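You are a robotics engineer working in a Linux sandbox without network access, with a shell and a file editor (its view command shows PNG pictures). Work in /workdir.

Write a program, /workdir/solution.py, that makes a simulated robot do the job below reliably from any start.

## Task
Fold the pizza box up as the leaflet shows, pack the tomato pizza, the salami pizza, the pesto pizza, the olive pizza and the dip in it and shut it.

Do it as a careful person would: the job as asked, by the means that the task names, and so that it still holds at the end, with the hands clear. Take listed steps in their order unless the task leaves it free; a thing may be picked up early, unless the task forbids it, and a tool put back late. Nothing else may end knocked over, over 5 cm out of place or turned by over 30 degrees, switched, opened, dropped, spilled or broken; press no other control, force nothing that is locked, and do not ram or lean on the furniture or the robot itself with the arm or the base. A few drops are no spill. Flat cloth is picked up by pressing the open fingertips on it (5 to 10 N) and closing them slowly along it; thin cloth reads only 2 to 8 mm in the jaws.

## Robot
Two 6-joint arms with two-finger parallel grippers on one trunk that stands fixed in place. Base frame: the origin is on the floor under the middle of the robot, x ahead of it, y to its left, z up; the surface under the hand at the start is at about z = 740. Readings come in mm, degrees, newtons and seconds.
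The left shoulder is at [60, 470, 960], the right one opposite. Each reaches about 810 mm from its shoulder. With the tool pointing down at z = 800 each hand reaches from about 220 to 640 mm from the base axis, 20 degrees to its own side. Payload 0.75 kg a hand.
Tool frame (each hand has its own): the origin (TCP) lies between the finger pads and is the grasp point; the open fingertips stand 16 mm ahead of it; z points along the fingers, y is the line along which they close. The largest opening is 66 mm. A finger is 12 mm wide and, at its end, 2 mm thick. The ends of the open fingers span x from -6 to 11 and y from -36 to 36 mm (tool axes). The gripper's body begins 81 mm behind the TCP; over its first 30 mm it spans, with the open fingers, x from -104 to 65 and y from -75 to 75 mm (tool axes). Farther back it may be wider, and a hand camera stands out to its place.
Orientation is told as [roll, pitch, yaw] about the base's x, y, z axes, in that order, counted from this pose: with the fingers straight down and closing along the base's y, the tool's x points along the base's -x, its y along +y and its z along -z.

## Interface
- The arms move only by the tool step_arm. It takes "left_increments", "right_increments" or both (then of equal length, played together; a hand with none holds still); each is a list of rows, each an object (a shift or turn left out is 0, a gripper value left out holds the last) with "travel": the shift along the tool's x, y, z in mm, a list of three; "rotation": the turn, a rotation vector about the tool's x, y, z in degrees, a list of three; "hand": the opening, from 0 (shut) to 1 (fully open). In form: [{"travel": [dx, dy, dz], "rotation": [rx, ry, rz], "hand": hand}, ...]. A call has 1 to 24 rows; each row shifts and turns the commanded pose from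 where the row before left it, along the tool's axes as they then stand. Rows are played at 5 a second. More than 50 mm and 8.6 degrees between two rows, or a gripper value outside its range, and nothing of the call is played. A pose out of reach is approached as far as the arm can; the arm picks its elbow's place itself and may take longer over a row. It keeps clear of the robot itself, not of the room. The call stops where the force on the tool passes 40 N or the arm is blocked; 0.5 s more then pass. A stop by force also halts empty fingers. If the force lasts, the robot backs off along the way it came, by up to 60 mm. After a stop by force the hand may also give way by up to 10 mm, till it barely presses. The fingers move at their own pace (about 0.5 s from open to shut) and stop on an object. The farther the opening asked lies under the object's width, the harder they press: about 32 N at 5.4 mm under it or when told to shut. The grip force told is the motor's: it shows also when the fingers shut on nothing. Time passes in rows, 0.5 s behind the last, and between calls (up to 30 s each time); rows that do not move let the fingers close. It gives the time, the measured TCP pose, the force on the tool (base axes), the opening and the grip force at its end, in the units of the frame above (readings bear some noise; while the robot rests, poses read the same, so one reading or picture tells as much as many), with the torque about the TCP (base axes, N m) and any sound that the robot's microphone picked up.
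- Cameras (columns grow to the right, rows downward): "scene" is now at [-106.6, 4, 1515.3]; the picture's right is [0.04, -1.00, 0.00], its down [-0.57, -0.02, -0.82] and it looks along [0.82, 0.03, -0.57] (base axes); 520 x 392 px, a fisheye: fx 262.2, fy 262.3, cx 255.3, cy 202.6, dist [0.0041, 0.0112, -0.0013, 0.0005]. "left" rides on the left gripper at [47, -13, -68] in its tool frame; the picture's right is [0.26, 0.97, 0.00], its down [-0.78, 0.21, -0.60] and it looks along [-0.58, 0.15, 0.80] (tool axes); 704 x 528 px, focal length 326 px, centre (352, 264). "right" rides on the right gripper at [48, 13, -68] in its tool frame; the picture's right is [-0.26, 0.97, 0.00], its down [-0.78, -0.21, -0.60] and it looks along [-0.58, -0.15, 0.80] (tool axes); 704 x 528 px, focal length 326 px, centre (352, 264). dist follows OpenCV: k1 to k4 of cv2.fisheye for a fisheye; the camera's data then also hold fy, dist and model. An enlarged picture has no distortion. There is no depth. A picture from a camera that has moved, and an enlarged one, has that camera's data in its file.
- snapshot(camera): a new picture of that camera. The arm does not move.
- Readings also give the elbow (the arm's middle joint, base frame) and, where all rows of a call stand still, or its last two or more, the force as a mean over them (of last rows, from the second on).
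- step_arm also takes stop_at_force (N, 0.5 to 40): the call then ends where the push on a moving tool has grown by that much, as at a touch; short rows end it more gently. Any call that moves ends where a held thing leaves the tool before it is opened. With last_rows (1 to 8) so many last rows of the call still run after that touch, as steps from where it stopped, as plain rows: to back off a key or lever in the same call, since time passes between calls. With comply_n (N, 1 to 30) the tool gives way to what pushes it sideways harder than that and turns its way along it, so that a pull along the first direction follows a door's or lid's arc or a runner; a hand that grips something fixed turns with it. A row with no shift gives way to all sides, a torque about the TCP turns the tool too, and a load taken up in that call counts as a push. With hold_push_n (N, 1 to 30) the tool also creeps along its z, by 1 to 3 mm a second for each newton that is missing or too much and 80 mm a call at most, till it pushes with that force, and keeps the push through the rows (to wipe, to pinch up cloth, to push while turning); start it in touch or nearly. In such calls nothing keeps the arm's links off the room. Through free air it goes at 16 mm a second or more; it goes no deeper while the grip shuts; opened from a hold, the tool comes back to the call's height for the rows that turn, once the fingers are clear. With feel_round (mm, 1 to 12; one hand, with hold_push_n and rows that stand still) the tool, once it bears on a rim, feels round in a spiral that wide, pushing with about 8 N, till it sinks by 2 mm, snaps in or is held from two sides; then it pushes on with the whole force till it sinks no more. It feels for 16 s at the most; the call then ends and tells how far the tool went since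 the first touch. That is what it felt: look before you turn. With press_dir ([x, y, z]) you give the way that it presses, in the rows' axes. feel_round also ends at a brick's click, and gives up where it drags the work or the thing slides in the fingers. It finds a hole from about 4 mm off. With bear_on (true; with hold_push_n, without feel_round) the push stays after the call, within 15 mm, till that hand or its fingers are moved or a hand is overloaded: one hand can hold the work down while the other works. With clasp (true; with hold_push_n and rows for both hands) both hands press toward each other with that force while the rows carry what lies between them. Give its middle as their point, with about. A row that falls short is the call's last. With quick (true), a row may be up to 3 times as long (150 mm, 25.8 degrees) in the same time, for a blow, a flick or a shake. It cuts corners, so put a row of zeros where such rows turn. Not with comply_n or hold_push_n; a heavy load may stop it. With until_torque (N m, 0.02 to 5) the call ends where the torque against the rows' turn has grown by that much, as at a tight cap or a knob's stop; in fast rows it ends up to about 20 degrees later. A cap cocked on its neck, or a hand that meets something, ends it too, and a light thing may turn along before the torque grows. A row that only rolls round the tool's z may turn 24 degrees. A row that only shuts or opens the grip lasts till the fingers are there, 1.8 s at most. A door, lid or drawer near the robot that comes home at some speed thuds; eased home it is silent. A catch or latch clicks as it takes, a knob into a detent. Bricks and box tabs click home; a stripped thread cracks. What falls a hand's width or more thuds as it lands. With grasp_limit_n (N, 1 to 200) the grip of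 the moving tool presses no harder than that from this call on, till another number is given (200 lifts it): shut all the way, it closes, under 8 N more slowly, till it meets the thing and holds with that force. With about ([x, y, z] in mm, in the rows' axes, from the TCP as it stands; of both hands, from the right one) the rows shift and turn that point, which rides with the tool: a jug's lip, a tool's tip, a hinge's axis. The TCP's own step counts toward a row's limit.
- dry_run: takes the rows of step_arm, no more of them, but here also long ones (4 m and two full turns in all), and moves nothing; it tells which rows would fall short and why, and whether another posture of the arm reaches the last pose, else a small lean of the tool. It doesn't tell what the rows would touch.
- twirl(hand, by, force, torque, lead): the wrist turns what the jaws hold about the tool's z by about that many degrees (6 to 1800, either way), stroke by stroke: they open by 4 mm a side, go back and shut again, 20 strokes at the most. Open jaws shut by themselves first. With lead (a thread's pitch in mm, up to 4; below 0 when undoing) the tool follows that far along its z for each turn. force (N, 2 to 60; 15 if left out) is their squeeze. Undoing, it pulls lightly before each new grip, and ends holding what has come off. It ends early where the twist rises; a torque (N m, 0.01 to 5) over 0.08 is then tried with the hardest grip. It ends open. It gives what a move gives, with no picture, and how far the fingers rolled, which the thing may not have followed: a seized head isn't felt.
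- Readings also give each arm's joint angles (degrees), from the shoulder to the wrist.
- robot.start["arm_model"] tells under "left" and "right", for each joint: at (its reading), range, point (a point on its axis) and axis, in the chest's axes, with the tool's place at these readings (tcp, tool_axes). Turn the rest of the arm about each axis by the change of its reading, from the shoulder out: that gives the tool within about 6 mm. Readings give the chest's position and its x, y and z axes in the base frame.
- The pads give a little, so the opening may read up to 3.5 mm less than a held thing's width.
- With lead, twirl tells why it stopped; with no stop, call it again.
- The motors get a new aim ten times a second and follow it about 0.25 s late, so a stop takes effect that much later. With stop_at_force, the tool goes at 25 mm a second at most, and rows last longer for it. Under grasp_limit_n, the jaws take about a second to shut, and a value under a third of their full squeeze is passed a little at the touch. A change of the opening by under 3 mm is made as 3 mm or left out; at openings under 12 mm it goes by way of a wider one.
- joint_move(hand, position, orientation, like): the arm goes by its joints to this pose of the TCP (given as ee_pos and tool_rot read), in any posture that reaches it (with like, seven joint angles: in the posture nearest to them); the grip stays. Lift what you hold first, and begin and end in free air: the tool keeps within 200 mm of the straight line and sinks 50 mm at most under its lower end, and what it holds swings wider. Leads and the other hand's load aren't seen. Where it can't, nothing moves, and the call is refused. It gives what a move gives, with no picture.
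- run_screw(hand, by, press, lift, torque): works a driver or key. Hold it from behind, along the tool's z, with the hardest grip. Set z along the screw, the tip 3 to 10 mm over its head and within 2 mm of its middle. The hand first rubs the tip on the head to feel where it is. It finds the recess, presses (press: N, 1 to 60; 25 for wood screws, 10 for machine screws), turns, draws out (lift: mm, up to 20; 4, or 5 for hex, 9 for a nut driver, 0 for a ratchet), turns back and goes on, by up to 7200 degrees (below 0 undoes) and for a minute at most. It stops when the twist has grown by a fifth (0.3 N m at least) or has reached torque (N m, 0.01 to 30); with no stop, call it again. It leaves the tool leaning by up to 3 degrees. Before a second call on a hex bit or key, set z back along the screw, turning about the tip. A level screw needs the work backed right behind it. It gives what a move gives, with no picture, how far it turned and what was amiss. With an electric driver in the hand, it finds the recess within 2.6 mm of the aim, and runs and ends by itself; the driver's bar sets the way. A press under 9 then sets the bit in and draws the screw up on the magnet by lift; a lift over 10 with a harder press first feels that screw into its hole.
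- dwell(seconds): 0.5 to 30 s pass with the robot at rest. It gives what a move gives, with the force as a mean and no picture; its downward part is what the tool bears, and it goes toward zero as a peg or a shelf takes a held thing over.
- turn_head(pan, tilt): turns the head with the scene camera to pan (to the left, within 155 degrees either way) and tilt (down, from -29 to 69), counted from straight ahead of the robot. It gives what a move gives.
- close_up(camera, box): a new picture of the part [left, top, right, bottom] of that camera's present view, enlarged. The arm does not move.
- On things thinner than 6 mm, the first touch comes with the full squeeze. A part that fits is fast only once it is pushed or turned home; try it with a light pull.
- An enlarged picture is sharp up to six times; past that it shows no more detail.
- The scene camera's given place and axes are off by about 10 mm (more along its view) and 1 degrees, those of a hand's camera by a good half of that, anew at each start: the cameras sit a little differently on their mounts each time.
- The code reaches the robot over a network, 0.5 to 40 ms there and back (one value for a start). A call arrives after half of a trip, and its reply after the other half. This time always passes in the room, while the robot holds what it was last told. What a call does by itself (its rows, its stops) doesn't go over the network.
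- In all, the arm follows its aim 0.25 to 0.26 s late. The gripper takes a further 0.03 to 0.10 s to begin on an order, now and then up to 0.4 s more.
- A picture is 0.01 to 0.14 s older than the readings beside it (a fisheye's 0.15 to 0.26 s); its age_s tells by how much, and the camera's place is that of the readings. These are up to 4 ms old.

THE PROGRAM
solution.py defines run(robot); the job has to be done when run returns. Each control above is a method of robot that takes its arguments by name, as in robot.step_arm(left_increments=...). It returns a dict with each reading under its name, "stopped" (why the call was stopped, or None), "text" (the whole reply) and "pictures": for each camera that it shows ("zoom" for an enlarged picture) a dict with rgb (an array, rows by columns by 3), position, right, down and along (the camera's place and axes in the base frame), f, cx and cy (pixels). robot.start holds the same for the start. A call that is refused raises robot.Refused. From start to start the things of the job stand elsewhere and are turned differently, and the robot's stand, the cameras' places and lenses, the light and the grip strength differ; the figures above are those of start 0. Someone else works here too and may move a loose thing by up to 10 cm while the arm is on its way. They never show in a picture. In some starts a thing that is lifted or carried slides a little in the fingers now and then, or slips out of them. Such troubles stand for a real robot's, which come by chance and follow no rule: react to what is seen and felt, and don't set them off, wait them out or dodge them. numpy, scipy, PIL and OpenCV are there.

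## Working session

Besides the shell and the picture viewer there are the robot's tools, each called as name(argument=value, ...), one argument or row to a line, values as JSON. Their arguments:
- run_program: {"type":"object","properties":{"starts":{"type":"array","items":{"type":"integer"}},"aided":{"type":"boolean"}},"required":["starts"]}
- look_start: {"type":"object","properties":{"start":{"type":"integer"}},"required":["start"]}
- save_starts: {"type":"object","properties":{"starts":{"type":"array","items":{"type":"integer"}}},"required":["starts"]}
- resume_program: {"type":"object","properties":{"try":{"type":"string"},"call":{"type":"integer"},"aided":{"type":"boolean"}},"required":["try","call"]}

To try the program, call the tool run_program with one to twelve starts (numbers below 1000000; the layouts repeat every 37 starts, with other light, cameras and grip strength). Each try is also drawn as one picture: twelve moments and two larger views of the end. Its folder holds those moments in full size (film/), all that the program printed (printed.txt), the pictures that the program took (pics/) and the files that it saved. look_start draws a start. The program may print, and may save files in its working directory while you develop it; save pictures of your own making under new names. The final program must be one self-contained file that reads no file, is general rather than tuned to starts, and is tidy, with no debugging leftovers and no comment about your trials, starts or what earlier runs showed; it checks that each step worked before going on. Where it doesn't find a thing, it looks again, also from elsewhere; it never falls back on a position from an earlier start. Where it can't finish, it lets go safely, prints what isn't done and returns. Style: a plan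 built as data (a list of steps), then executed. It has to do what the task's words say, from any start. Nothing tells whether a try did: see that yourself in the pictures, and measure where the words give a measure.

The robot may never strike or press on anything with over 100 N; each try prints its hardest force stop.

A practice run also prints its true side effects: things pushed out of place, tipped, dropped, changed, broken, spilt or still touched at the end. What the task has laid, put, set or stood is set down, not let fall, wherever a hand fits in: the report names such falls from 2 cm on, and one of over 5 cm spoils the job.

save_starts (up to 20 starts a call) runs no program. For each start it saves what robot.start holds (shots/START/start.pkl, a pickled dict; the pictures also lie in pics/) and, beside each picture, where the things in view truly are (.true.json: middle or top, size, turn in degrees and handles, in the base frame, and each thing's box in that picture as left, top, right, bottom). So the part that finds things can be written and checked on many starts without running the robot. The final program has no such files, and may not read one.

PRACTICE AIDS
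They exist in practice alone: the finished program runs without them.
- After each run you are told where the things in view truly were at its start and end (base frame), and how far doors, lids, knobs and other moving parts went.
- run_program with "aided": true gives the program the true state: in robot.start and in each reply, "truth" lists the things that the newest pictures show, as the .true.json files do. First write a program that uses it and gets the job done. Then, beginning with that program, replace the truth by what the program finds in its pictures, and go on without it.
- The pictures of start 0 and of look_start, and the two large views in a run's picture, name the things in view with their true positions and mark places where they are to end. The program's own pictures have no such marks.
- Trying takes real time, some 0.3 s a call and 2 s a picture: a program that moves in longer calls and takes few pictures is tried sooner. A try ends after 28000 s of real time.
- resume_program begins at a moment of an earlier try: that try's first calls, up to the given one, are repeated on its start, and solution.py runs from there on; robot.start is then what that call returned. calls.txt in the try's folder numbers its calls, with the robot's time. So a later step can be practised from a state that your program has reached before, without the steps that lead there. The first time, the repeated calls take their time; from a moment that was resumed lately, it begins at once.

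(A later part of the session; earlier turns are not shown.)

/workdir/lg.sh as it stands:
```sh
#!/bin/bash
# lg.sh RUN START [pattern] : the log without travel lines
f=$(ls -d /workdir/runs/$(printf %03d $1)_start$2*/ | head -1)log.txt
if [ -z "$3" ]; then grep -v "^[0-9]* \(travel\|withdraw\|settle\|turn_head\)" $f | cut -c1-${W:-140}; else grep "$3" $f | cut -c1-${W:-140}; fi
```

View /workdir/runs/083_start2/film.png

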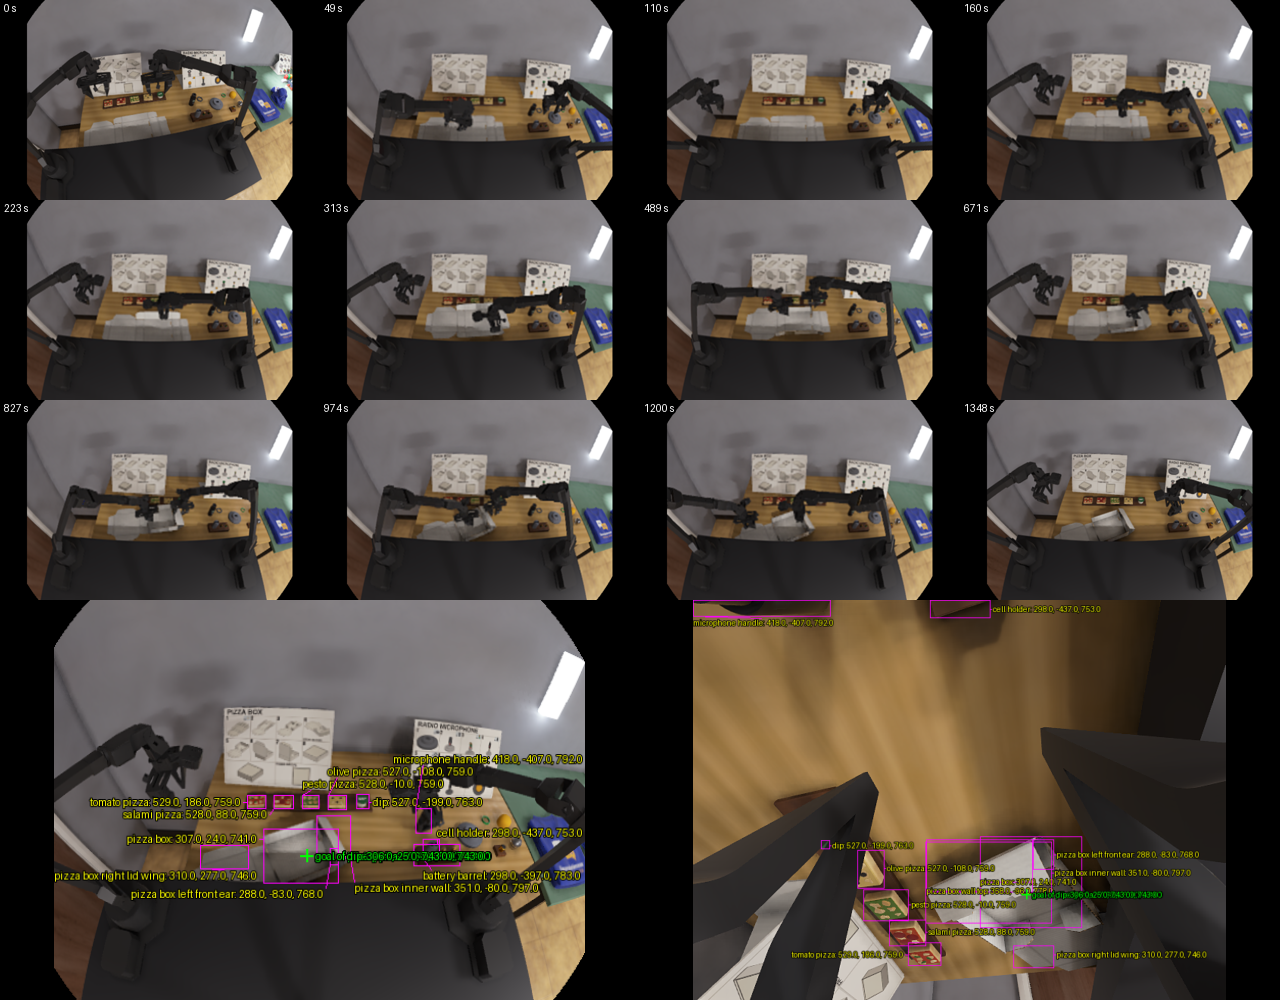

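```bash
cd /workdir; W=170 ./lg.sh 83 2 | awk '$1>=426 && $1<=545'
```

```text
426 LOOK [372.7 -48.3 740. ] 7.3 d[2.7 0.7] 0.3 m935/0 rms0.37 iw=20.7(20)
426 ==== RESULT 403 lift the inner wall iw=21(20) ok t174
426 ==== ATTEMPT raise the front wall iw=20 fs=89 ffe=89 fbe=88 ns=87 nfe=90 nbe=88 box370,-49,742,7,0
428 LOOK [372.8 -48.2 740. ] 7.3 d[2.8 0.8] 0.3 m374/0 rms0.34
429 pin l:e[-2.   1.1 -0. ] F[-2.  2. 21.] w0.0 g18.8 box372,-51,741,7,0 
431 raise_front_wall r:e[-0.3  0.3  0.5] F[-2. -1.  1.] w65.8 g0.2  
432 raise_front_wall r:e[0.  0.3 0. ] F[-1. -1.  2.] w65.8 g0.1  
433 raise_front_wall r:e[-0.6  1.3  0.5] F[-1. -2. -4.] w66.1 g1.2 fw=16 wt=5 iw=26 
434 raise_front_wall r:e[-0.  -0.1  0.1] F[ 0. -1. -4.] w66.1 g0.6 fw=36 wt=7 iw=30 
435 raise_front_wall r:e[-1.1  0.6  1.7] F[ 0. -2. -2.] w66.1 g0.3 fw=60 
436 raise_front_wall r:e[-0.4  0.9  1. ] F[-2. -2.  1.] w66.1 g0.5 fw=84 wt=6 iw=29 
437 raise_front_wall r:e[-0.5  1.1  0.9] F[-3. -4.  1.] w65.8 g0.1 fw=89 
438 raise_front_wall fw=90 
439 raise_front_wall r:e[0.8 1.1 0.9] F[ 3. -0. -2.] w65.8 g0.0 fw=48 wt=1 iw=22 
440 unpin l:e[-2.2  2.   0.3] F[-1.  0. -2.] w0.0 g18.6 box371,-49,742,7,0 
447 LOOK [373.2 -48.6 740. ] 7.3 d[2.2 0.4] 0.3 m870/0 rms0.36 fw=48.8(48) iw=23.1(22)
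447 ==== RESULT 426 raise the front wall fw=49(48) iw=23(22) ok t217
447 ==== ATTEMPT roll the inner wall in and lock its tabs fw=48 wt=1 iw=22 fs=89 ffe=90 fbe=88 ns=87 nfe=90 nbe=88 box371,-49,742,7,0
449 LOOK [373.3 -48.4 740. ] 7.3 d[2.3 0.6] 0.3 m367/0 rms0.31
450 pin l:e[0.1 2.5 0. ] F[-0.  2. 21.] w0.0 g17.1 box372,-51,741,7,0 
452 roll_inner_wall r:e[-1.3 -0.3  2.3] F[-2. -1.  2.] w55.7 g0.1  
453 roll_inner_wall r:e[-0.1  0.5  0.4] F[-2. -2.  2.] w64.4 g0.0 fw=71 
454 roll_inner_wall r:e[1.  0.1 0.9] F[-2. -4.  1.] w59.9 g0.1 fw=90 wt=4 iw=25 
455 roll_inner_wall r:e[ 1.2 -0.8  1.3] F[-2. -4.  4.] w60.2 g0.0 wt=11 iw=37 
456 roll_inner_wall r:e[2.  1.1 3.5] F[-3. -3.  4.] w53.8 g0.6 wt=27 iw=55 
457 roll_inner_wall r:e[0.4 0.6 1.8] F[ 3.  0. -2.] w46.2 g0.1 fw=82 wt=14 iw=32 
458 roll_inner_wall r:e[1.4 2.2 3.5] F[ 0. -1.  5.] w28.3 g1.4 fw=78 wt=18 iw=41 
459 roll_inner_wall r:e[1.3 2.  4.1] F[-0. -0.  3.] w38.1 g2.0 fw=87 wt=23 iw=49 
460 roll_inner_wall r:e[ 2.4 -3.3 -0.1] F[1. 1. 6.] w35.8 g2.0 fw=82 wt=29 iw=83 
461 roll_inner_wall r:e[ 2.4 -5.2 -5.6] F[-2.  5.  8.] w32.8 g4.2 fw=89 wt=27 iw=127 
462 roll_inner_wall r:e[ 2.6 -6.1 -5.8] F[-1.  7. 12.] w32.5 g5.8 fw=90 wt=28 iw=132 fs=89 
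463 roll_inner_wall r:e[ 1.9 -6.  -3.4] F[-2.  0.  4.] w27.7 g1.5 wt=26 iw=131 
464 roll_inner_wall r:e[ 2.7 -3.4 -2. ] F[-3. -0.  4.] w23.0 g0.9 wt=24 
465 roll_inner_wall r:e[ 2.4 -0.7  2.2] F[0. 3. 6.] w18.2 g1.6 wt=26 iw=133 
466 roll_inner_wall r:e[2.2 2.6 5.6] F[-1.  5. 13.] w15.7 g13.1 wt=32 iw=131 
467 roll_inner_wall r:e[2.1 1.4 2.5] F[5. 4. 2.] w13.4 g20.9 wt=38 iw=129 box371,-51,741,7,0 
468 roll_inner_wall r:e[2.1 1.5 2.7] F[ 1. -0. -5.] w14.0 g8.5 wt=39 iw=128 box371,-51,742,7,0 
469 roll_inner_wall r:e[2.1 1.4 4.1] F[ 1. -1. 16.] w14.0 g9.2 wt=41 box371,-51,741,7,0 
470 roll_inner_wall r:e[2.1 1.1 2.2] F[ 3.  1. 13.] w13.7 g7.8 wt=45 iw=126 
471 roll_inner_wall r:e[1.2 0.5 0.1] F[ 2.  2. 10.] w12.9 g6.0 wt=49 iw=124 
472 roll_inner_wall r:e[-2.7  4.1  2.4] F[-0.  1. -0.] w24.4 g2.1 fw=88 wt=34 iw=118 
473 roll_inner_wall r:e[-0.9  1.5  2.4] F[ 0. -0. -2.] w24.9 g0.0 fw=52 wt=22 iw=77 
474 press_tabs r:e[-0.3  1.5 -0.3] F[ 1. -0.  3.] w0.0 g18.4 fw=47 wt=24 iw=90 
476 press_tabs r:e[-0.3  0.6  0.4] F[-1. -1. 11.] w0.0 g18.3 fw=44 wt=26 iw=98 
477 press_tabs r:e[-0.3  0.6  0.4] F[-2. -1.  8.] w0.0 g18.3  
478 press_tabs r:e[-0.3  0.6  0.4] F[-1. -2. 12.] w0.0 g18.6  
479 press_tabs r:e[-0.3  0.7  0.4] F[-0. -0. 15.] w0.0 g18.7 ffe=90 nfe=91 
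480 press_tabs r:e[0.2 1.1 0.7] F[-0. -1. -1.] w0.0 g18.7 fw=45 wt=22 iw=77 ffe=90 nfe=90 
481 press_tabs r:e[-0.3  2.3  1.3] F[2. 1. 2.] w0.0 g18.1 fw=40 wt=24 iw=90 
484 press_tabs r:e[-1.   0.2 -0.4] F[ 0. -0.  8.] w0.0 g18.7 fw=34 wt=26 iw=101 ns=90 nfe=91 
485 press_tabs r:e[-1.   0.2 -0.4] F[-1. -1.  6.] w0.0 g18.7  
486 press_tabs r:e[-1.   0.5 -0.5] F[-1.  1. 13.] w0.0 g18.9 fs=90 
487 press_tabs r:e[-1.   0.5 -0.6] F[ 0.  2. 17.] w0.0 g18.8 nfe=92 
488 press_tabs r:e[1.2 1.9 1.9] F[ 1.  0. -1.] w0.0 g19.0 fw=41 wt=22 iw=77 ns=88 nfe=90 
489 press_tabs r:e[-4.  -2.3 -2.5] F[-2. -2.  1.] w0.0 g19.7 fw=38 
491 press_tabs r:e[-3.4 -0.3 -5. ] F[-2.  1.  4.] w0.0 g19.6 fw=39 fs=91 
492 press_tabs r:e[-3.8 -0.1 -5.5] F[-0.  1.  7.] w0.0 g19.3  
493 press_tabs r:e[-3.8 -0.5 -5.6] F[ 1.  3. 12.] w0.0 g18.3  
494 press_tabs r:e[-3.8 -0.5 -5.5] F[-3. -2. 11.] w0.0 g18.9 wt=21 
495 press_tabs r:e[-0.3  1.6  1.5] F[-0. -0. -2.] w0.0 g18.2 fw=41 iw=75 fs=90 
496 unpin l:e[-0.6  0.2 -1. ] F[ 0.  0. -2.] w0.0 g17.5 box370,-49,742,7,0 
503 LOOK [372.1 -48.4 740. ] 7.3 d[2.1 0.6] 0.3 m763/0 rms0.36 fw=43.7(41) wt=2.1(21) iw=92.2(75)
503 ==== RESULT 447 roll the inner wall in a fw=44(41) wt=2(21) iw=92(75)  t315
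503 ==== ATTEMPT roll the inner wall in and lock its tabs fw=41 wt=21 iw=75 fs=90 ffe=90 fbe=88 ns=87 nfe=90 nbe=88 box370,-49,742,7,0
505 LOOK [372.3 -48.2 740. ] 7.3 d[2.3 0.8] 0.3 m395/0 rms0.36 fw=43.7(41) wt=2.1(21) iw=92.1(75)
506 pin l:e[-2.   0.5 -0. ] F[-1.  1. 21.] w0.0 g18.3 box371,-50,741,7,0 
508 roll_inner_wall r:e[ 0.1 -0.1  0.1] F[0. 0. 1.] w66.1 g0.1  
509 roll_inner_wall r:e[ 0.7 -0.1 -0.5] F[-3. -2.  0.] w65.8 g0.0 fw=65 wt=23 iw=81 
510 roll_inner_wall r:e[ 1.4 -1.3 -0.6] F[-3. -3.  0.] w66.1 g0.1 fw=57 iw=78 
511 roll_inner_wall r:e[ 1.8 -1.4 -0.5] F[-3. -4.  1.] w49.8 g0.9 fw=73 
512 roll_inner_wall r:e[ 1.7 -2.8 -0.4] F[-2. -6.  2.] w45.6 g14.6 fw=76 wt=14 iw=97 
513 roll_inner_wall r:e[-0.3  0.2 -0.4] F[ 3.  2. -2.] w51.0 g0.5 fw=70 wt=16 iw=77 
514 roll_inner_wall r:e[ 0.5 -3.1 -2.6] F[ 1. -4.  1.] w47.6 g13.9 fw=48 wt=7 iw=87 
515 roll_inner_wall r:e[ 0.9 -7.5 -4.8] F[-4. -4.  0.] w45.9 g13.8 iw=97 
516 roll_inner_wall r:e[  1.7 -11.7 -10.5] F[-3.  1. -0.] w45.4 g13.2 fw=41 wt=22 iw=100 
517 roll_inner_wall r:e[ 1.  -8.7 -6. ] F[-6.  5.  0.] w45.4 g12.4 fw=45 iw=101 nfe=95 box371,-51,743,7,1 
518 roll_inner_wall r:e[ 2.5 -9.7 -5.4] F[-6.  7. -1.] w45.4 g12.9 fw=44 bw=1 box372,-51,743,8,1 
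519 roll_inner_wall r:e[ 3.4 -9.9 -2.3] F[-5. -7.  6.] w45.4 g12.6 fw=54 bw=0 ffe=107 nfe=116 box372,-51,741,8,0 
520 roll_inner_wall r:e[  4.7 -11.2   3.4] F[ -7. -11.  14.] w45.4 g12.4 wt=23 iw=99 ffe=105 nfe=115 box372,-50,741,8,0 
521 roll_inner_wall r:e[ 5.8 -7.4  3. ] F[-4. -8. 12.] w44.5 g14.2 fw=60 wt=24 iw=97 ffe=99 nfe=121 
522 roll_inner_wall r:e[ 5.8 -6.7  5.4] F[-0. -4. 16.] w44.5 g14.1  
523 roll_inner_wall r:e[ 5.3 -3.   5.2] F[ 3. -3.  7.] w44.0 g18.3 fw=65 wt=19 iw=96 ffe=90 nfe=90 
524 roll_inner_wall r:e[ 5.2 -1.3  5.5] F[-0. -4.  3.] w44.5 g8.2 fw=66 iw=95 
525 roll_inner_wall r:e[ 1.  -2.6 -6.5] F[3. 0. 7.] w41.4 g6.1 fw=65 wt=21 iw=99 nfe=88 
526 roll_inner_wall r:e[ 0.2 -2.3 -6.8] F[3. 0. 8.] w40.9 g6.0  
527 roll_inner_wall r:e[-1.4 -2.7 -6.5] F[ 0. -0.  9.] w40.0 g6.6 ffe=88 
528 roll_inner_wall r:e[-2.6 -0.6 -7.6] F[-0. -1. -7.] w39.2 g22.1 fw=67 wt=14 iw=103 bw=3 box372,-50,746,8,3 
529 roll_inner_wall r:e[ -2.8   1.9 -13.2] F[  1.   5. -14.] w39.2 g22.3 fw=48 iw=104 bw=20 nfe=87 box373,-52,773,7,20 
530 press_tabs r:e[ 6.  -2.8  7.5] F[ 1.  1. -2.] w43.1 g19.9 fw=50 wt=16 iw=99 box372,-58,773,20,20 stopped in row 6 (right hand): the arm was blocked; the commanded pos
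531 recover l:e[ -0.8 -14.9  42.6] F[ 3. -3. -1.] w14.0 g0.1 iw=103 box364,-54,781,26,16 
532 recover r:e[-1.4 -0.6 -2.7] F[-0.  1. -2.] w53.2 g0.0 fw=52 iw=77 bw=3 box360,-50,741,25,0 
544 LOOK [363.  -49.9 740. ] 25.5 d[3.  0.1] 0.5 m393/0 rms0.44 fw=46.1(52) wt=58.9(17) iw=39.8(77) bw=0.0(3) nfe=90.0(87)
544 ==== RESULT 503 roll the inner wall in a fw=46(52) wt=59(17) iw=40(77)  t410
544 ==== ATTEMPT roll the inner wall in and lock its tabs fw=52 wt=17 iw=77 bw=3 fs=89 ffe=88 fbe=88 ns=87 nfe=87 nbe=88 box360,-50,741,25,0
```

```bash
cd /workdir; ls dev; grep -ln "click" runs/*/printed.txt | tail -20
```

```text
__pycache__
bot.py
cal.py
cal_start0.pkl
footer.py
geom.py
kin.py
ops.py
ops_old.py
survey.pkl
survey_run.py
vis0.py
runs/054_start0/printed.txt
runs/055_start0/printed.txt
runs/056_start0/printed.txt
```

```bash
cd /workdir; for r in 054 055 056; do echo == $r; cut -c1-190 runs/${r}_start0/printed.txt | head -70; done
```

```text
== 054
385 open r:e[ 4.8 -2.7  1.4] F[-0.6  0.  -2.2] w24.1 g0.2 fw=90 ls=92 wt=76 lbe=89 iw=103 rs=90 box[332.0, -24.0, 741.0]0 t0
391 over r:e[0.  0.3 0.3] F[-1.9 -2.3  0.5] w0.0 g24.6 fw=90 ls=92 wt=76 lbe=89 iw=103 rs=90 box[332.0, -24.0, 741.0]0 t0
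392 F5 r:e[-0.8 -1.2  0.7] F[-0.1  1.  13.8] w0.0 g24.7 fw=90 ls=92 wt=78 lbe=89 iw=101 rs=90 box[332.0, -24.0, 741.0]0 t0
  # 393 ['heard: click, click']
393 F10 r:e[-0.7 -0.9  0.5] F[ 0.2  3.3 24. ] w0.0 g24.3 fw=90 ls=92 wt=80 lbe=89 iw=99 rs=90 box[332.0, -24.0, 741.0]0 t0
394 F15 r:e[-0.6 -0.9  0.5] F[ 2.2  1.8 30.3] w0.0 g24.5 fw=90 ls=92 wt=80 lbe=89 iw=99 rs=90 box[332.0, -24.0, 741.0]0 t0
395 F20 r:e[-0.8 -1.2  0.3] F[ 3.5  4.2 36.2] w0.0 g23.7 fw=90 ls=92 wt=86 lbe=89 iw=93 rs=90 box[332.0, -24.0, 741.0]0 t0
STOPPED 396 stopped in row 2 (right hand): the force on the tool passed its limit at 41 N (the reading
Traceback (most recent call last):
  File "solution.py", line 11, in run
    b.play({h:[(L(53),0,[0,0,-F])]*2}); st(b,f'F{F}',h)
    ~~~~~~^^^^^^^^^^^^^^^^^^^^^^^^^^^^
  File "/workdir/dev/bot.py", line 78, in play
    if s.__dict__.get('strict',True): raise RuntimeError('stopped')
                                      ^^^^^^^^^^^^^^^^^^^^^^^^^^^^^
RuntimeError: stopped
== 055
385 open r:e[ 5.2 -2.3  1.7] F[ 0.2 -0.3 -1.6] w24.1 g0.1 fw=90 ls=92 wt=76 lbe=89 iw=103 rs=90 box[332.0, -24.0, 741.0]0 t0
391 over r:e[ 0.3 -0.1  0.6] F[ 1.3  3.9 -1.2] w0.0 g24.7 fw=90 ls=92 wt=76 lbe=89 iw=103 rs=90 box[332.0, -24.0, 741.0]0 t0
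392 F5 r:e[-0.4 -1.5  0.7] F[-2.  -0.1 15.8] w0.0 g24.2 fw=90 ls=92 wt=77 lbe=89 iw=102 rs=90 box[332.0, -24.0, 741.0]0 t0
  # 393 ['heard: click, click']
393 F10 r:e[-0.4 -1.4  0.5] F[-0.9 -1.1 20.1] w0.0 g23.8 fw=90 ls=92 wt=80 lbe=89 iw=100 rs=90 box[332.0, -24.0, 741.0]0 t0
394 F15 r:e[-0.3 -1.4  0.4] F[ 1.7  1.4 30.3] w0.0 g24.5 fw=90 ls=92 wt=80 lbe=89 iw=100 rs=90 box[332.0, -24.0, 741.0]0 t0
395 F18 r:e[-0.2 -1.5  0.4] F[ 1.4  1.8 32.8] w0.0 g23.7 fw=90 ls=92 wt=80 lbe=89 iw=100 rs=90 box[332.0, -24.0, 741.0]0 t0
396 F20 r:e[-0.2 -1.7  0.4] F[ 1.7  2.4 36.9] w0.0 g24.1 fw=90 ls=92 wt=80 lbe=89 iw=100 rs=90 box[332.0, -24.0, 741.0]0 t0
397 off r:e[ 0.5 -1.   0.7] F[-0.7 -0.6 -1.9] w0.0 g24.2 fw=90 ls=92 wt=80 lbe=89 iw=100 rs=90 box[332.0, -24.0, 741.0]0 t0
fw=90 wt=80 lbe=89 iw=100 box[330.0, -23.0, 741.0]0 t0
419 ANGLE left lid wing 0.1 fw=90 wt=80 lbe=89 iw=100 rbe=90 box[367.0, -46.0, 741.0]0 t0
426 bite A [-8.   0.5  3.2] F [ 2.7  2.3 20.4] w 50.4 g 0.0 fw=90 wt=80 lbe=89 iw=100 box[367.0, -46.0, 742.0]0 t0
436 roll w49 g10 F4,20 3|w48 g9 F6,21 17|w47 g9 F6,22 32|w44 g9 F8,21 44|w44 g8 F8,24 47
440 ANGLE left lid wing 23.9 llw=24 fw=90 lfe=90 wt=80 lbe=89 iw=100 box[372.0, -48.0, 741.0]-1 t0
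454 roll w44 g9 F4,20 33|w40 g9 F7,23 58|w36 g9 F9,22 78|w36 g9 F9,22 78
458 ANGLE left lid wing 43.1 llw=43 fw=90 lfe=90 wt=80 lbe=89 iw=100 box[374.0, -49.0, 742.0]-1 t0
467 top A [-0.9  0.2  4.4] F [-5.1  6.4 15.7] w 13.4 g 0.1 llw=119 fw=90 lfe=90 wt=80 lbe=89 iw=100 box[373.0, -48.0, 742.0]0 t0
470 ANGLE left lid wing 67.5 lid=-5 llw=68 fw=90 ls=92 bw=-3 wt=80 lbe=89 iw=100 box[391.0, -43.0, 841.0]-2 t35
STOPPED 477 stopped in row 19 (left hand): the force on the tool passed its limit at 46 N (the reading
Traceback (most recent call last):
  File "solution.py", line 14, in run
    fold(b,'left',(180,-82.1,245),41.7,-1,'left lid wing',goal=88); ready(b,'left',B)
    ~~~~^^^^^^^^^^^^^^^^^^^^^^^^^^^^^^^^^^^^^^^^^^^^^^^^^^^^^^^^^^
  File "/workdir/dev/ops.py", line 95, in fold
    a=min(0.84*L,60-face(0,L,th,knee)[0],amax); f.stroke(a,pressing(a,L,th-3,goal/0.65+12*n+extra+5,knee),8); extra+=5
                                                ~~~~~~~~^^^^^^^^^^^^^^^^^^^^^^^^^^^^^^^^^^^^^^^^^^^^^^^^^^^^
  File "/workdir/dev/ops.py", line 80, in stroke
    ok=s.run(a,[(path[0][0],x) for x in span(w,min(path[0][1],66),8)[1:]]+[(p,min(w,66)) for p,w in path],s.force(0,10)); wait(s.b,hold); s.log('top')
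  File "/workdir/dev/ops.py", line 48, in run
    def run(s,a,path,F,**kw): return s.b.play({s.h:[(s.byA(a,p,w),v,F) for (p,w),v in zip(path+path[-1:],[None]+[w for p,w in path])]},**kw)
                                     ~~~~~~~~^^^^^^^^^^^^^^^^^^^^^^^^^^^^^^^^^^^^^^^^^^^^^^^^^^^^^^^^^^^^^^^^^^^^^^^^^^^^^^^^^^^^^^^^^^^^^^^
  File "/workdir/dev/bot.py", line 78, in play
    if s.__dict__.get('strict',True): raise RuntimeError('stopped')
                                      ^^^^^^^^^^^^^^^^^^^^^^^^^^^^^
RuntimeError: stopped
== 056
385 open r:e[ 5.2 -2.3  1.7] F[ 0.2 -0.3 -1.6] w24.1 g0.1 fw=90 ls=92 wt=76 lbe=89 iw=103 rs=90 box[332.0, -24.0, 741.0]0 t0
391 over r:e[-1.   0.2 -0.1] F[-1.   1.  -1.4] w0.0 g24.7 fw=90 ls=92 wt=76 lbe=89 iw=103 rs=90 box[332.0, -24.0, 741.0]0 t0
  # 392 ['heard: click, click']
392 F5 r:e[-1.3  0.6  1.2] F[-0.8 -0.8 17. ] w0.0 g24.6 fw=90 ls=92 wt=81 lbe=89 iw=98 rs=90 box[332.0, -24.0, 741.0]0 t0
393 F10 r:e[-1.3  0.7  0.7] F[ 0.3  1.6 19.3] w0.0 g24.0 fw=90 ls=92 wt=85 lbe=89 iw=94 rs=90 box[332.0, -24.0, 741.0]0 t0
394 F14 r:e[-1.1 -0.3  0.4] F[ 0.9  0.9 24.2] w0.0 g24.5 fw=90 ls=92 wt=90 lbe=89 iw=90 rs=90 box[332.0, -24.0, 741.0]0 t0
395 F17 r:e[-1.1 -0.5  0.3] F[ 2.6  4.1 30. ] w0.0 g23.7 fw=89 ls=92 wt=90 lbe=89 iw=89 rs=90 box[332.0, -24.0, 741.0]0 t0
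396 off r:e[-0.6  0.2 -1. ] F[-0.8  0.1 -2.4] w0.0 g24.4 fw=89 ls=92 wt=90 lbe=89 iw=89 rs=90 box[332.0, -24.0, 741.0]0 t0
fw=89 wt=90 lbe=89 iw=89 box[331.0, -23.0, 741.0]0 t0
416 ANGLE left lid wing 0.1 fw=89 wt=90 lbe=89 iw=89 rbe=90 box[366.0, -46.0, 742.0]0 t0
423 bite A [-7.  -0.9  3.4] F [-0.   1.8 13.7] w 50.4 g 0.6 fw=89 wt=90 lbe=89 iw=89 box[366.0, -46.0, 742.0]0 t0
  # 425 ["w 1: the arm would meet the robot's body; short by 18.0 mm and 3.0 degrees)"]
STOPPED 425 
Traceback (most recent call last):
  File "solution.py", line 14, in run
    fold(b,'left',(180,-82.1,245),41.7,-1,'left lid wing',goal=88); ready(b,'left',B)
    ~~~~^^^^^^^^^^^^^^^^^^^^^^^^^^^^^^^^^^^^^^^^^^^^^^^^^^^^^^^^^^
  File "/workdir/dev/ops.py", line 91, in fold
    if th<8: f.pry()
             ~~~~~^^
  File "/workdir/dev/ops.py", line 53, in pry
    a=-s.tipA()[0]; s.bear(a,-t1,arm.width)
                    ~~~~~~^^^^^^^^^^^^^^^^^
  File "/workdir/dev/ops.py", line 58, in bear
    s.b.play({s.h:[(s.byA(a,phi,w),None,s.force(1,s.press))]}); s.press=float(np.clip(s.press+0.6*(21-s.arm.force[2]),6,26))
    ~~~~~~~~^^^^^^^^^^^^^^^^^^^^^^^^^^^^^^^^^^^^^^^^^^^^^^^^^^
  File "/workdir/dev/bot.py", line 78, in play
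    if s.__dict__.get('strict',True): raise RuntimeError('stopped')
                                      ^^^^^^^^^^^^^^^^^^^^^^^^^^^^^
RuntimeError: stopped
```

```bash
cd /workdir; for r in 054 055 056; do echo == $r; awk '/^def run/,0' runs/${r}_start0/solution.py | head -60; done; grep -n "def roll" -A45 dev/ops.py | head -120
```

```text
== 054
def run(robot):
    b=Bot.load(robot,(53,384)); h='right'; B=boxT(b); f=Fold(b,h,crease(B,-90,0,-91.7),0,-1)
    b.play({h:[(f.byB(0,24,8,24),24,Z)]*3},grasp_limit_n=200); st(b,'open',h)
    free(b,h,f.byB(0,24,8,80)); 
    L=lambda z:B@at(R0,[0,-87.5,z])
    free(b,h,[L(75),L(62)],0,tol=1); st(b,'over',h)
    for F in (5,10,15,20,26):
        b.play({h:[(L(53),0,[0,0,-F])]*2}); st(b,f'F{F}',h)
    free(b,h,L(90)); st(b,'off',h); unpin(b,'left'); ready(b,'left',B); ready(b,h,B); look(b); wait(b,10); print(b.angles())
== 055
def run(robot):
    b=Bot.load(robot,(53,384)); h='right'; B=boxT(b); f=Fold(b,h,crease(B,-90,0,-91.7),0,-1)
    b.play({h:[(f.byB(0,24,8,24),24,Z)]*3},grasp_limit_n=200); st(b,'open',h)
    free(b,h,f.byB(0,24,8,80)); 
    L=lambda z:B@at(R0,[0,-87.5,z])
    free(b,h,[L(75),L(62)],0,tol=1); st(b,'over',h)
    for F in (5,10,15,18,20):
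        b.play({h:[(L(53),0,[0,0,-F])]*2}); st(b,f'F{F}',h)
    free(b,h,L(90)); st(b,'off',h); unpin(b,'left'); ready(b,'left',B); ready(b,h,B); B=look(b); print(b.angles())
    drag(b,B,T_of(Rz(0),[368,-50,740]),{'right':(0,-30),'left':(0,220)}); ready(b,'left',B); ready(b,h,B)
    fold(b,'left',(180,-82.1,245),41.7,-1,'left lid wing',goal=88); ready(b,'left',B)
    fold(b,'left',(0,82.1,245),41.7,1,'right lid wing',goal=88,amax=25); ready(b,'left',B)
    fold(b,'left',(90,0,314.8),41.5,1,'lid flap',goal=70); ready(b,'left',B); look(b); print(b.angles())
== 056
def run(robot):
    b=Bot.load(robot,(53,384)); h='right'; B=boxT(b); f=Fold(b,h,crease(B,-90,0,-91.7),0,-1)
    b.play({h:[(f.byB(0,24,8,24),24,Z)]*3},grasp_limit_n=200); st(b,'open',h)
    free(b,h,f.byB(0,24,8,80)); 
    L=lambda z:B@at(Rz(90)@R0,[0,-86,z])
    free(b,h,[L(75),L(62)],0,tol=1); st(b,'over',h)
    for F in (5,10,14,17):
        b.play({h:[(L(53),0,[0,0,-F])]*2}); st(b,f'F{F}',h)
    free(b,h,L(90)); st(b,'off',h); unpin(b,'left'); ready(b,'left',B); ready(b,h,B); B=look(b); print(b.angles())
    drag(b,B,T_of(Rz(0),[368,-50,740]),{'right':(0,-30),'left':(0,220)}); ready(b,'left',B); ready(b,h,B)
    fold(b,'left',(180,-82.1,245),41.7,-1,'left lid wing',goal=88); ready(b,'left',B)
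    fold(b,'left',(0,82.1,245),41.7,1,'right lid wing',goal=88,amax=25); ready(b,'left',B)
    fold(b,'left',(90,0,314.8),41.5,1,'lid flap',goal=70); ready(b,'left',B); look(b); print(b.angles())
27:def rolling(a,L,th0,th1,knee=0,step=6):
28-    s=max(face(a,L,th0,knee)[1],0); out=[]
29-    for th in span(th0,th1,step):
30-        e=face(a,L,th,knee); phi=min(np.degrees(np.arctan2(e[1],e[0])-np.arcsin(min(s/np.hypot(*e),0.9))),50)
31-        out.append((phi,opening(a,L,th,phi,knee)))
32-    return out
33-def pressing(a,L,th0,th1,knee=0,step=6):
34-    out=[]
35-    for th in span(th0,th1,step):
36-        e=face(a,L,th,knee,0.68*L); phi=min(np.degrees(np.arctan2(e[1],e[0])),0.9*(th-th0),49)
37-        out.append((phi,opening(a,L,th,phi,knee)))
38-    return out
39-class Fold:
40-    """H: origin on the table under the crease, x outward, z up"""
41-    def __init__(s,b,h,H,L,ys,knee=0,be=0,key=None): s.__dict__.update(locals()); s.arm=b.arm[h]; s.off=np.zeros(3)
42-    def rot(s,phi): return Ry(-phi)@Rx(s.be)@frame([0,0,-1],y=[s.ys,0,0])
43-    def byB(s,t,w,x,z): R=s.rot(-t); return s.H@at(R,[s.L+x,0,z],(low_x(R),s.ys*w/2,16.5))
44-    def byA(s,a,phi,w,z=3.5): R=s.rot(phi); return shift(*s.off)@s.H@at(R,[-a,0,z+1.5*max(sind(phi),0)],(low_x(R),-s.ys*w/2,16.5))
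45-    def force(s,x,z): return s.H[:3,:3]@[-x,0,-z]
46-    def tipA(s): T=inv(s.H)@s.arm.true(); return P3(T,[low_x(T),-s.ys*s.arm.width/2,16.5])
47-    def log(s,tag): print(s.b.n,tag,'A',s.tipA(),'F',s.arm.force@s.H[:3,:3],'w',s.arm.width,'g',s.b.r[s.h+'_grasp_force'],s.b.angles())
48-    def rebase(s,a,phi):
49-        """the fingertip is where the card holds it"""
50-        w=s.arm.width; tip=[2.5,-s.ys*w/2,16.5]; d=(P3(s.arm.true(),tip)-P3(s.byA(a,phi,w),tip))*[0,0,1]; s.off=s.off+d; s.arm.qd=s.arm.joints(shift(*d)@s.arm.goal)
51-    def run(s,a,path,F,per=4,**kw):
52-        rows=[(p,w,v) for (p,w),v in zip(path+path[-1:],[None]+[w for p,w in path])]; rec=[]
53-        for i in range(0,len(rows),per):
54-            s.b.play({s.h:[(s.byA(a,p,w),v,F) for p,w,v in rows[i:i+per]]},**kw); s.rebase(a,rows[i:i+per][-1][0]); f=s.arm.force@s.H[:3,:3]; rec.append(f"{f[0]:.0f},{f[2]:.0f}")
55-        print(s.b.n,'run',' '.join(rec),s.off)
56-    def pry(s,a=9,top=40):
57-        b,h,L,arm=s.b,s.h,s.L,s.arm; w1=min(L+a,62); w0=min(w1+7,66); t0=np.degrees(np.arcsin(5/w0)); t1=np.degrees(np.arcsin(3/w1))
58-        free(b,h,s.byB(t0,w0,3,45),w0); free(b,h,s.byB(t0,w0,3,5),tol=1,step=12)
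59-        b.play({h:[(s.byB(t0,w0,x,z),None,s.force(0,f)) for x,z,f in((3,2,0),(3,0.5,1),(1,0.5,2),(-1.5,0.5,2))]+[(s.byB(t0,w,-1.5,0.5),w,s.force(1,3)) for w in span(w0,w1,3)[1:]]+[(s.byB(t1,w1,-1.5,0.5),None,s.force(1,f)) for f in (4,8)]},grasp_limit_n=11); s.log('bite')
60-        a=-s.tipA()[0]; s.bear(a,-t1,arm.width)
61-        return s.roll(a,[-t1,-1,2,*range(5,top,3)],2,L-6)
62-    def bear(s,a,phi,w):
63-        s.press=20; s.rebase(a,phi); s.b.play({s.h:[(s.byA(a,phi,w),None,s.force(1,s.press))]}); s.log(f'bear k{s.arm.k:.2f} x{s.arm.extra} b{s.arm.bias}'); s.rebase(a,phi)
64:    def roll(s,a,phis,per,least,sq=11,pull=2):
65-        b,h,arm=s.b,s.h,s.arm; rec=[]
66-        for i in range(0,len(phis),per):
67-            ps=phis[i:i+per]
68-            b.play({h:[(s.byA(a,p,arm.width),arm.width-7,s.force(pull,s.press)) for p in ps]},grasp_limit_n=sq); g=b.r[h+'_grasp_force']; s.rebase(a,ps[-1])
69-            f=arm.force@s.H[:3,:3]; rec.append(f"w{arm.width:.0f} g{g:.0f} F{f[0]:.0f},{f[2]:.0f} k{arm.k:.1f} {b.truth[s.key]['now']:.0f}")
70-            if arm.width<least or (g<2 and i>per): break
71-        print(b.n,'roll','|'.join(rec),s.off)
72-        ok=not(arm.width<least or g<2)
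73-        if ok: wait(b,4)
74-        s.release(a,ps[-1],arm.width)
75-        return ok
76-    def again(s,th,a=8):
77-        phi=0; w=opening(a,s.L,th,phi,s.knee); s.place(a,phi,min(w+8,66)); s.bear(a,phi,s.arm.width)
78-        s.b.play({s.h:[(s.byA(a,phi,x),x,s.force(1,s.press)) for x in span(s.arm.width,w+1,4)[1:]]},grasp_limit_n=11); s.rebase(a,phi)
79-        return s.roll(a,list(span(phi,48,4)),3,0.6*s.L)
80-    def release(s,a,phi,w):
81-        s.b.play({s.h:[(s.byA(a,p,x),x,s.force(0,4)) for p,x in [(phi,x) for x in span(w,66,8)[1:]]+[(p,66) for p in span(phi,20,7)[1:]]]},grasp_limit_n=200)
82-        T=s.arm.true(); free(s.b,s.h,[up(T,6),T@shift(0,0,-70)])
83-    def stroke(s,a,path,hold=4):
84-        w=min(path[0][1]+8,66); s.place(a,path[0][0],w); s.rebase(a,path[0][0])
85-        ok=s.run(a,[(path[0][0],x) for x in span(w,min(path[0][1],66),8)[1:]]+[(p,min(w,66)) for p,w in path],s.force(0,15)); wait(s.b,hold); s.log('top')
86-        s.release(a,*path[-1]); return ok
87-    def place(s,a,phi,w):
88-        free(s.b,s.h,[s.byA(a,phi,w,70),s.byA(a,phi,w,8)],w,tol=1)
89-        s.b.play({s.h:[(s.byA(a,phi,w,4),None,Z),(s.byA(a,phi,w),None,s.force(0,8))]})
90-def fold(b,h,where,L,ys,key,knee=0,goal=88,tries=7,amax=99):
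91-    n=2 if knee else 1; extra=0
92-    for i in range(tries):
93-        f=Fold(b,h,crease(look(b,h),*where),L,ys,knee,key=key)
94-        th=b.truth[key]['now']+(b.truth['wall top']['now'] if knee else 0); print(b.n,'ANGLE',key,th,b.angles())
95-        if th>goal-3: return True
96-        if th<8: f.pry()
97-        elif th<32: f.again(th)
98-        elif th<min(60,goal-25): f.stroke(9,rolling(9,L,th-3,th+76,knee))
99-        else:
100-            a=min(0.84*L,60-face(0,L,th,knee)[0],amax); f.stroke(a,pressing(a,L,th-3,goal/0.65+12*n+extra+5,knee),8); extra+=5
101-def pin(b,h,B,p,R,F=14,w=0):
102-    L=at(R,[*p,3],(low_x(R),0,16.5)); travel(b,h,up(B@L,90),w); free(b,h,up(B@L,6),tol=1.5)
103-    b.play({h:[(up(B@L,1),None,Z),(B@L,None,[0,0,-F])]})
104-def unpin(b,h,dz=70): free(b,h,[up(b.arm[h].true(),8),up(b.arm[h].true(),dz)])
105-
106-def lean(h,deg,yaw=0): return Rx(deg*SIDE[h])@Rz(yaw)@R0
107-def both(b,goals,w=None,F=Z,step=25,**kw):
108-    """both hands through their lists of poses, in step with each other"""
109-    paths={h:[] for h in goals}; last={h:b.arm[h].goal for h in goals}
--
169:def roll_front(b,h,B,fw,iw,zB=36,t0=47):
170-    f=Fold(b,h,crease(B,-90,0,-91.7),0,-1)
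171-    def pose(a,wt,iw,r,xB,F):
172-        A=chain(a,wt,iw,r); t=float(np.clip(np.degrees(np.arctan2(A[1]-zB,max(xB-A[0],1))),-2,t0)); w=max((xB-A[0])/cosd(t),0)
173-        return f.byB(t,w,*(A+w*ray(-t))),w,f.force(*(-F*ray(a+wt+iw+90)))
174-    keys=[(fw-14,5,iw,36,112,0),(70,5,iw,36,72,0),(90,5,iw,36,25,0),(90,18,32,36,12,0),(91,38,48,36,8,0),(85,15,22,36,16,0),(85,15,22,10,18,0),(90,38,38,10,14,6),(90,65,38,10,14,12),(90,92,38,10,14,14),(90,95,38,10,14,18),(90,92,50,18,8,8),(90,92,58,24,3,6),(90,88,76,29,2,5),(90,90,92,32,1.5,5)]
175-    T,w,_=pose(*keys[0]); free(b,h,T,w)
176-    for k0,k1 in zip(keys,keys[1:]):
177-        k0,k1=np.array(k0),np.array(k1); n=int(max(abs(k1-k0)[:3].sum()/7,abs(k1-k0)[3]/5))+1
178-        b.play({h:[pose(*(k0+(k1-k0)*(i+1)/n)) for i in range(n)]},grasp_limit_n=15); st(b,f'roll{k1}',h)
179-    return f
180-def ready(b,h,B):
181-    a=b.arm[h]; free(b,h,up(a.goal,max(860-a.goal[2,3],1)))
182-    travel(b,h,T_of(R0,[320,B[1,3]-SIDE[h]*190,890]))
183-
184-def lidpt(beta,gam,s,d=-1.5): return np.array([91.5,1.5])+50*ray(beta)+s*ray(gam)+d*ray(gam+90)
185-def flappt(beta,gam,th,r,d=-1.5): return lidpt(beta,gam,173.3,0)+r*ray(gam+th)+d*ray(gam+th+90)
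186-def plane(B,p,lam,y=0,z=16.5,u=0):
187-    """hand leaning lam toward the lid end, the point (2.5,y,z) of the tool at p=(v,z)"""
188-    return B@at(Rx(-lam)@R0,[u,*p],(2.5,y,z))
189-def lift_lid(b,B,th,top=62):
190-    h='left'; T=lambda s,z=0:plane(B,flappt(s,s,th,20,0),90-s-th,0,16.5+z)
191-    travel(b,h,T(0,45),24); free(b,h,T(0),tol=1.5); b.play({h:[(T(0),0)]},grasp_limit_n=20)
192-    b.play({h:[(T(s),None) for s in span(0,top,5)[1:]]}); st(b,'lifted',h); wait(b,4)
193-    b.play({h:[(T(s),None) for s in span(top,set_of(top),6)[1:]]+[(T(set_of(top)),24)]*3},grasp_limit_n=200)
194-    free(b,h,T(set_of(top),45)); st(b,'lid',h)
195-def swing(b,B,s0,keys,w=54):
196-    h='left'
197-    def pose(gam,s,lam,d): return plane(B,lidpt(min(gam,90),gam,s,d),lam,-w/2)
198-    if s0 is not None: travel(b,h,pose(*keys[0])@shift(0,0,-50),w); free(b,h,pose(*keys[0]),tol=1.5)
199-    for k0,k1 in zip(keys,keys[1:]):
200-        k0,k1=np.array(k0,float),np.array(k1,float); n=int(max(abs(k1-k0)/[4,8,6,4]))+1
201-        b.play({h:[(pose(*(k0+(k1-k0)*(i+1)/n)),None,Z) for i in range(n)]}); st(b,f'swing{k1}',h)
202-def lift_lid(b,B,th,top=90,w=40):
203-    h='left'
204-    def T(be,k=1,d=-1.5): return plane(B,flappt(be,be+10*k,th+7*k,24,d),np.interp(be,[0,20,90],[50,50,12]),w/2)
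```

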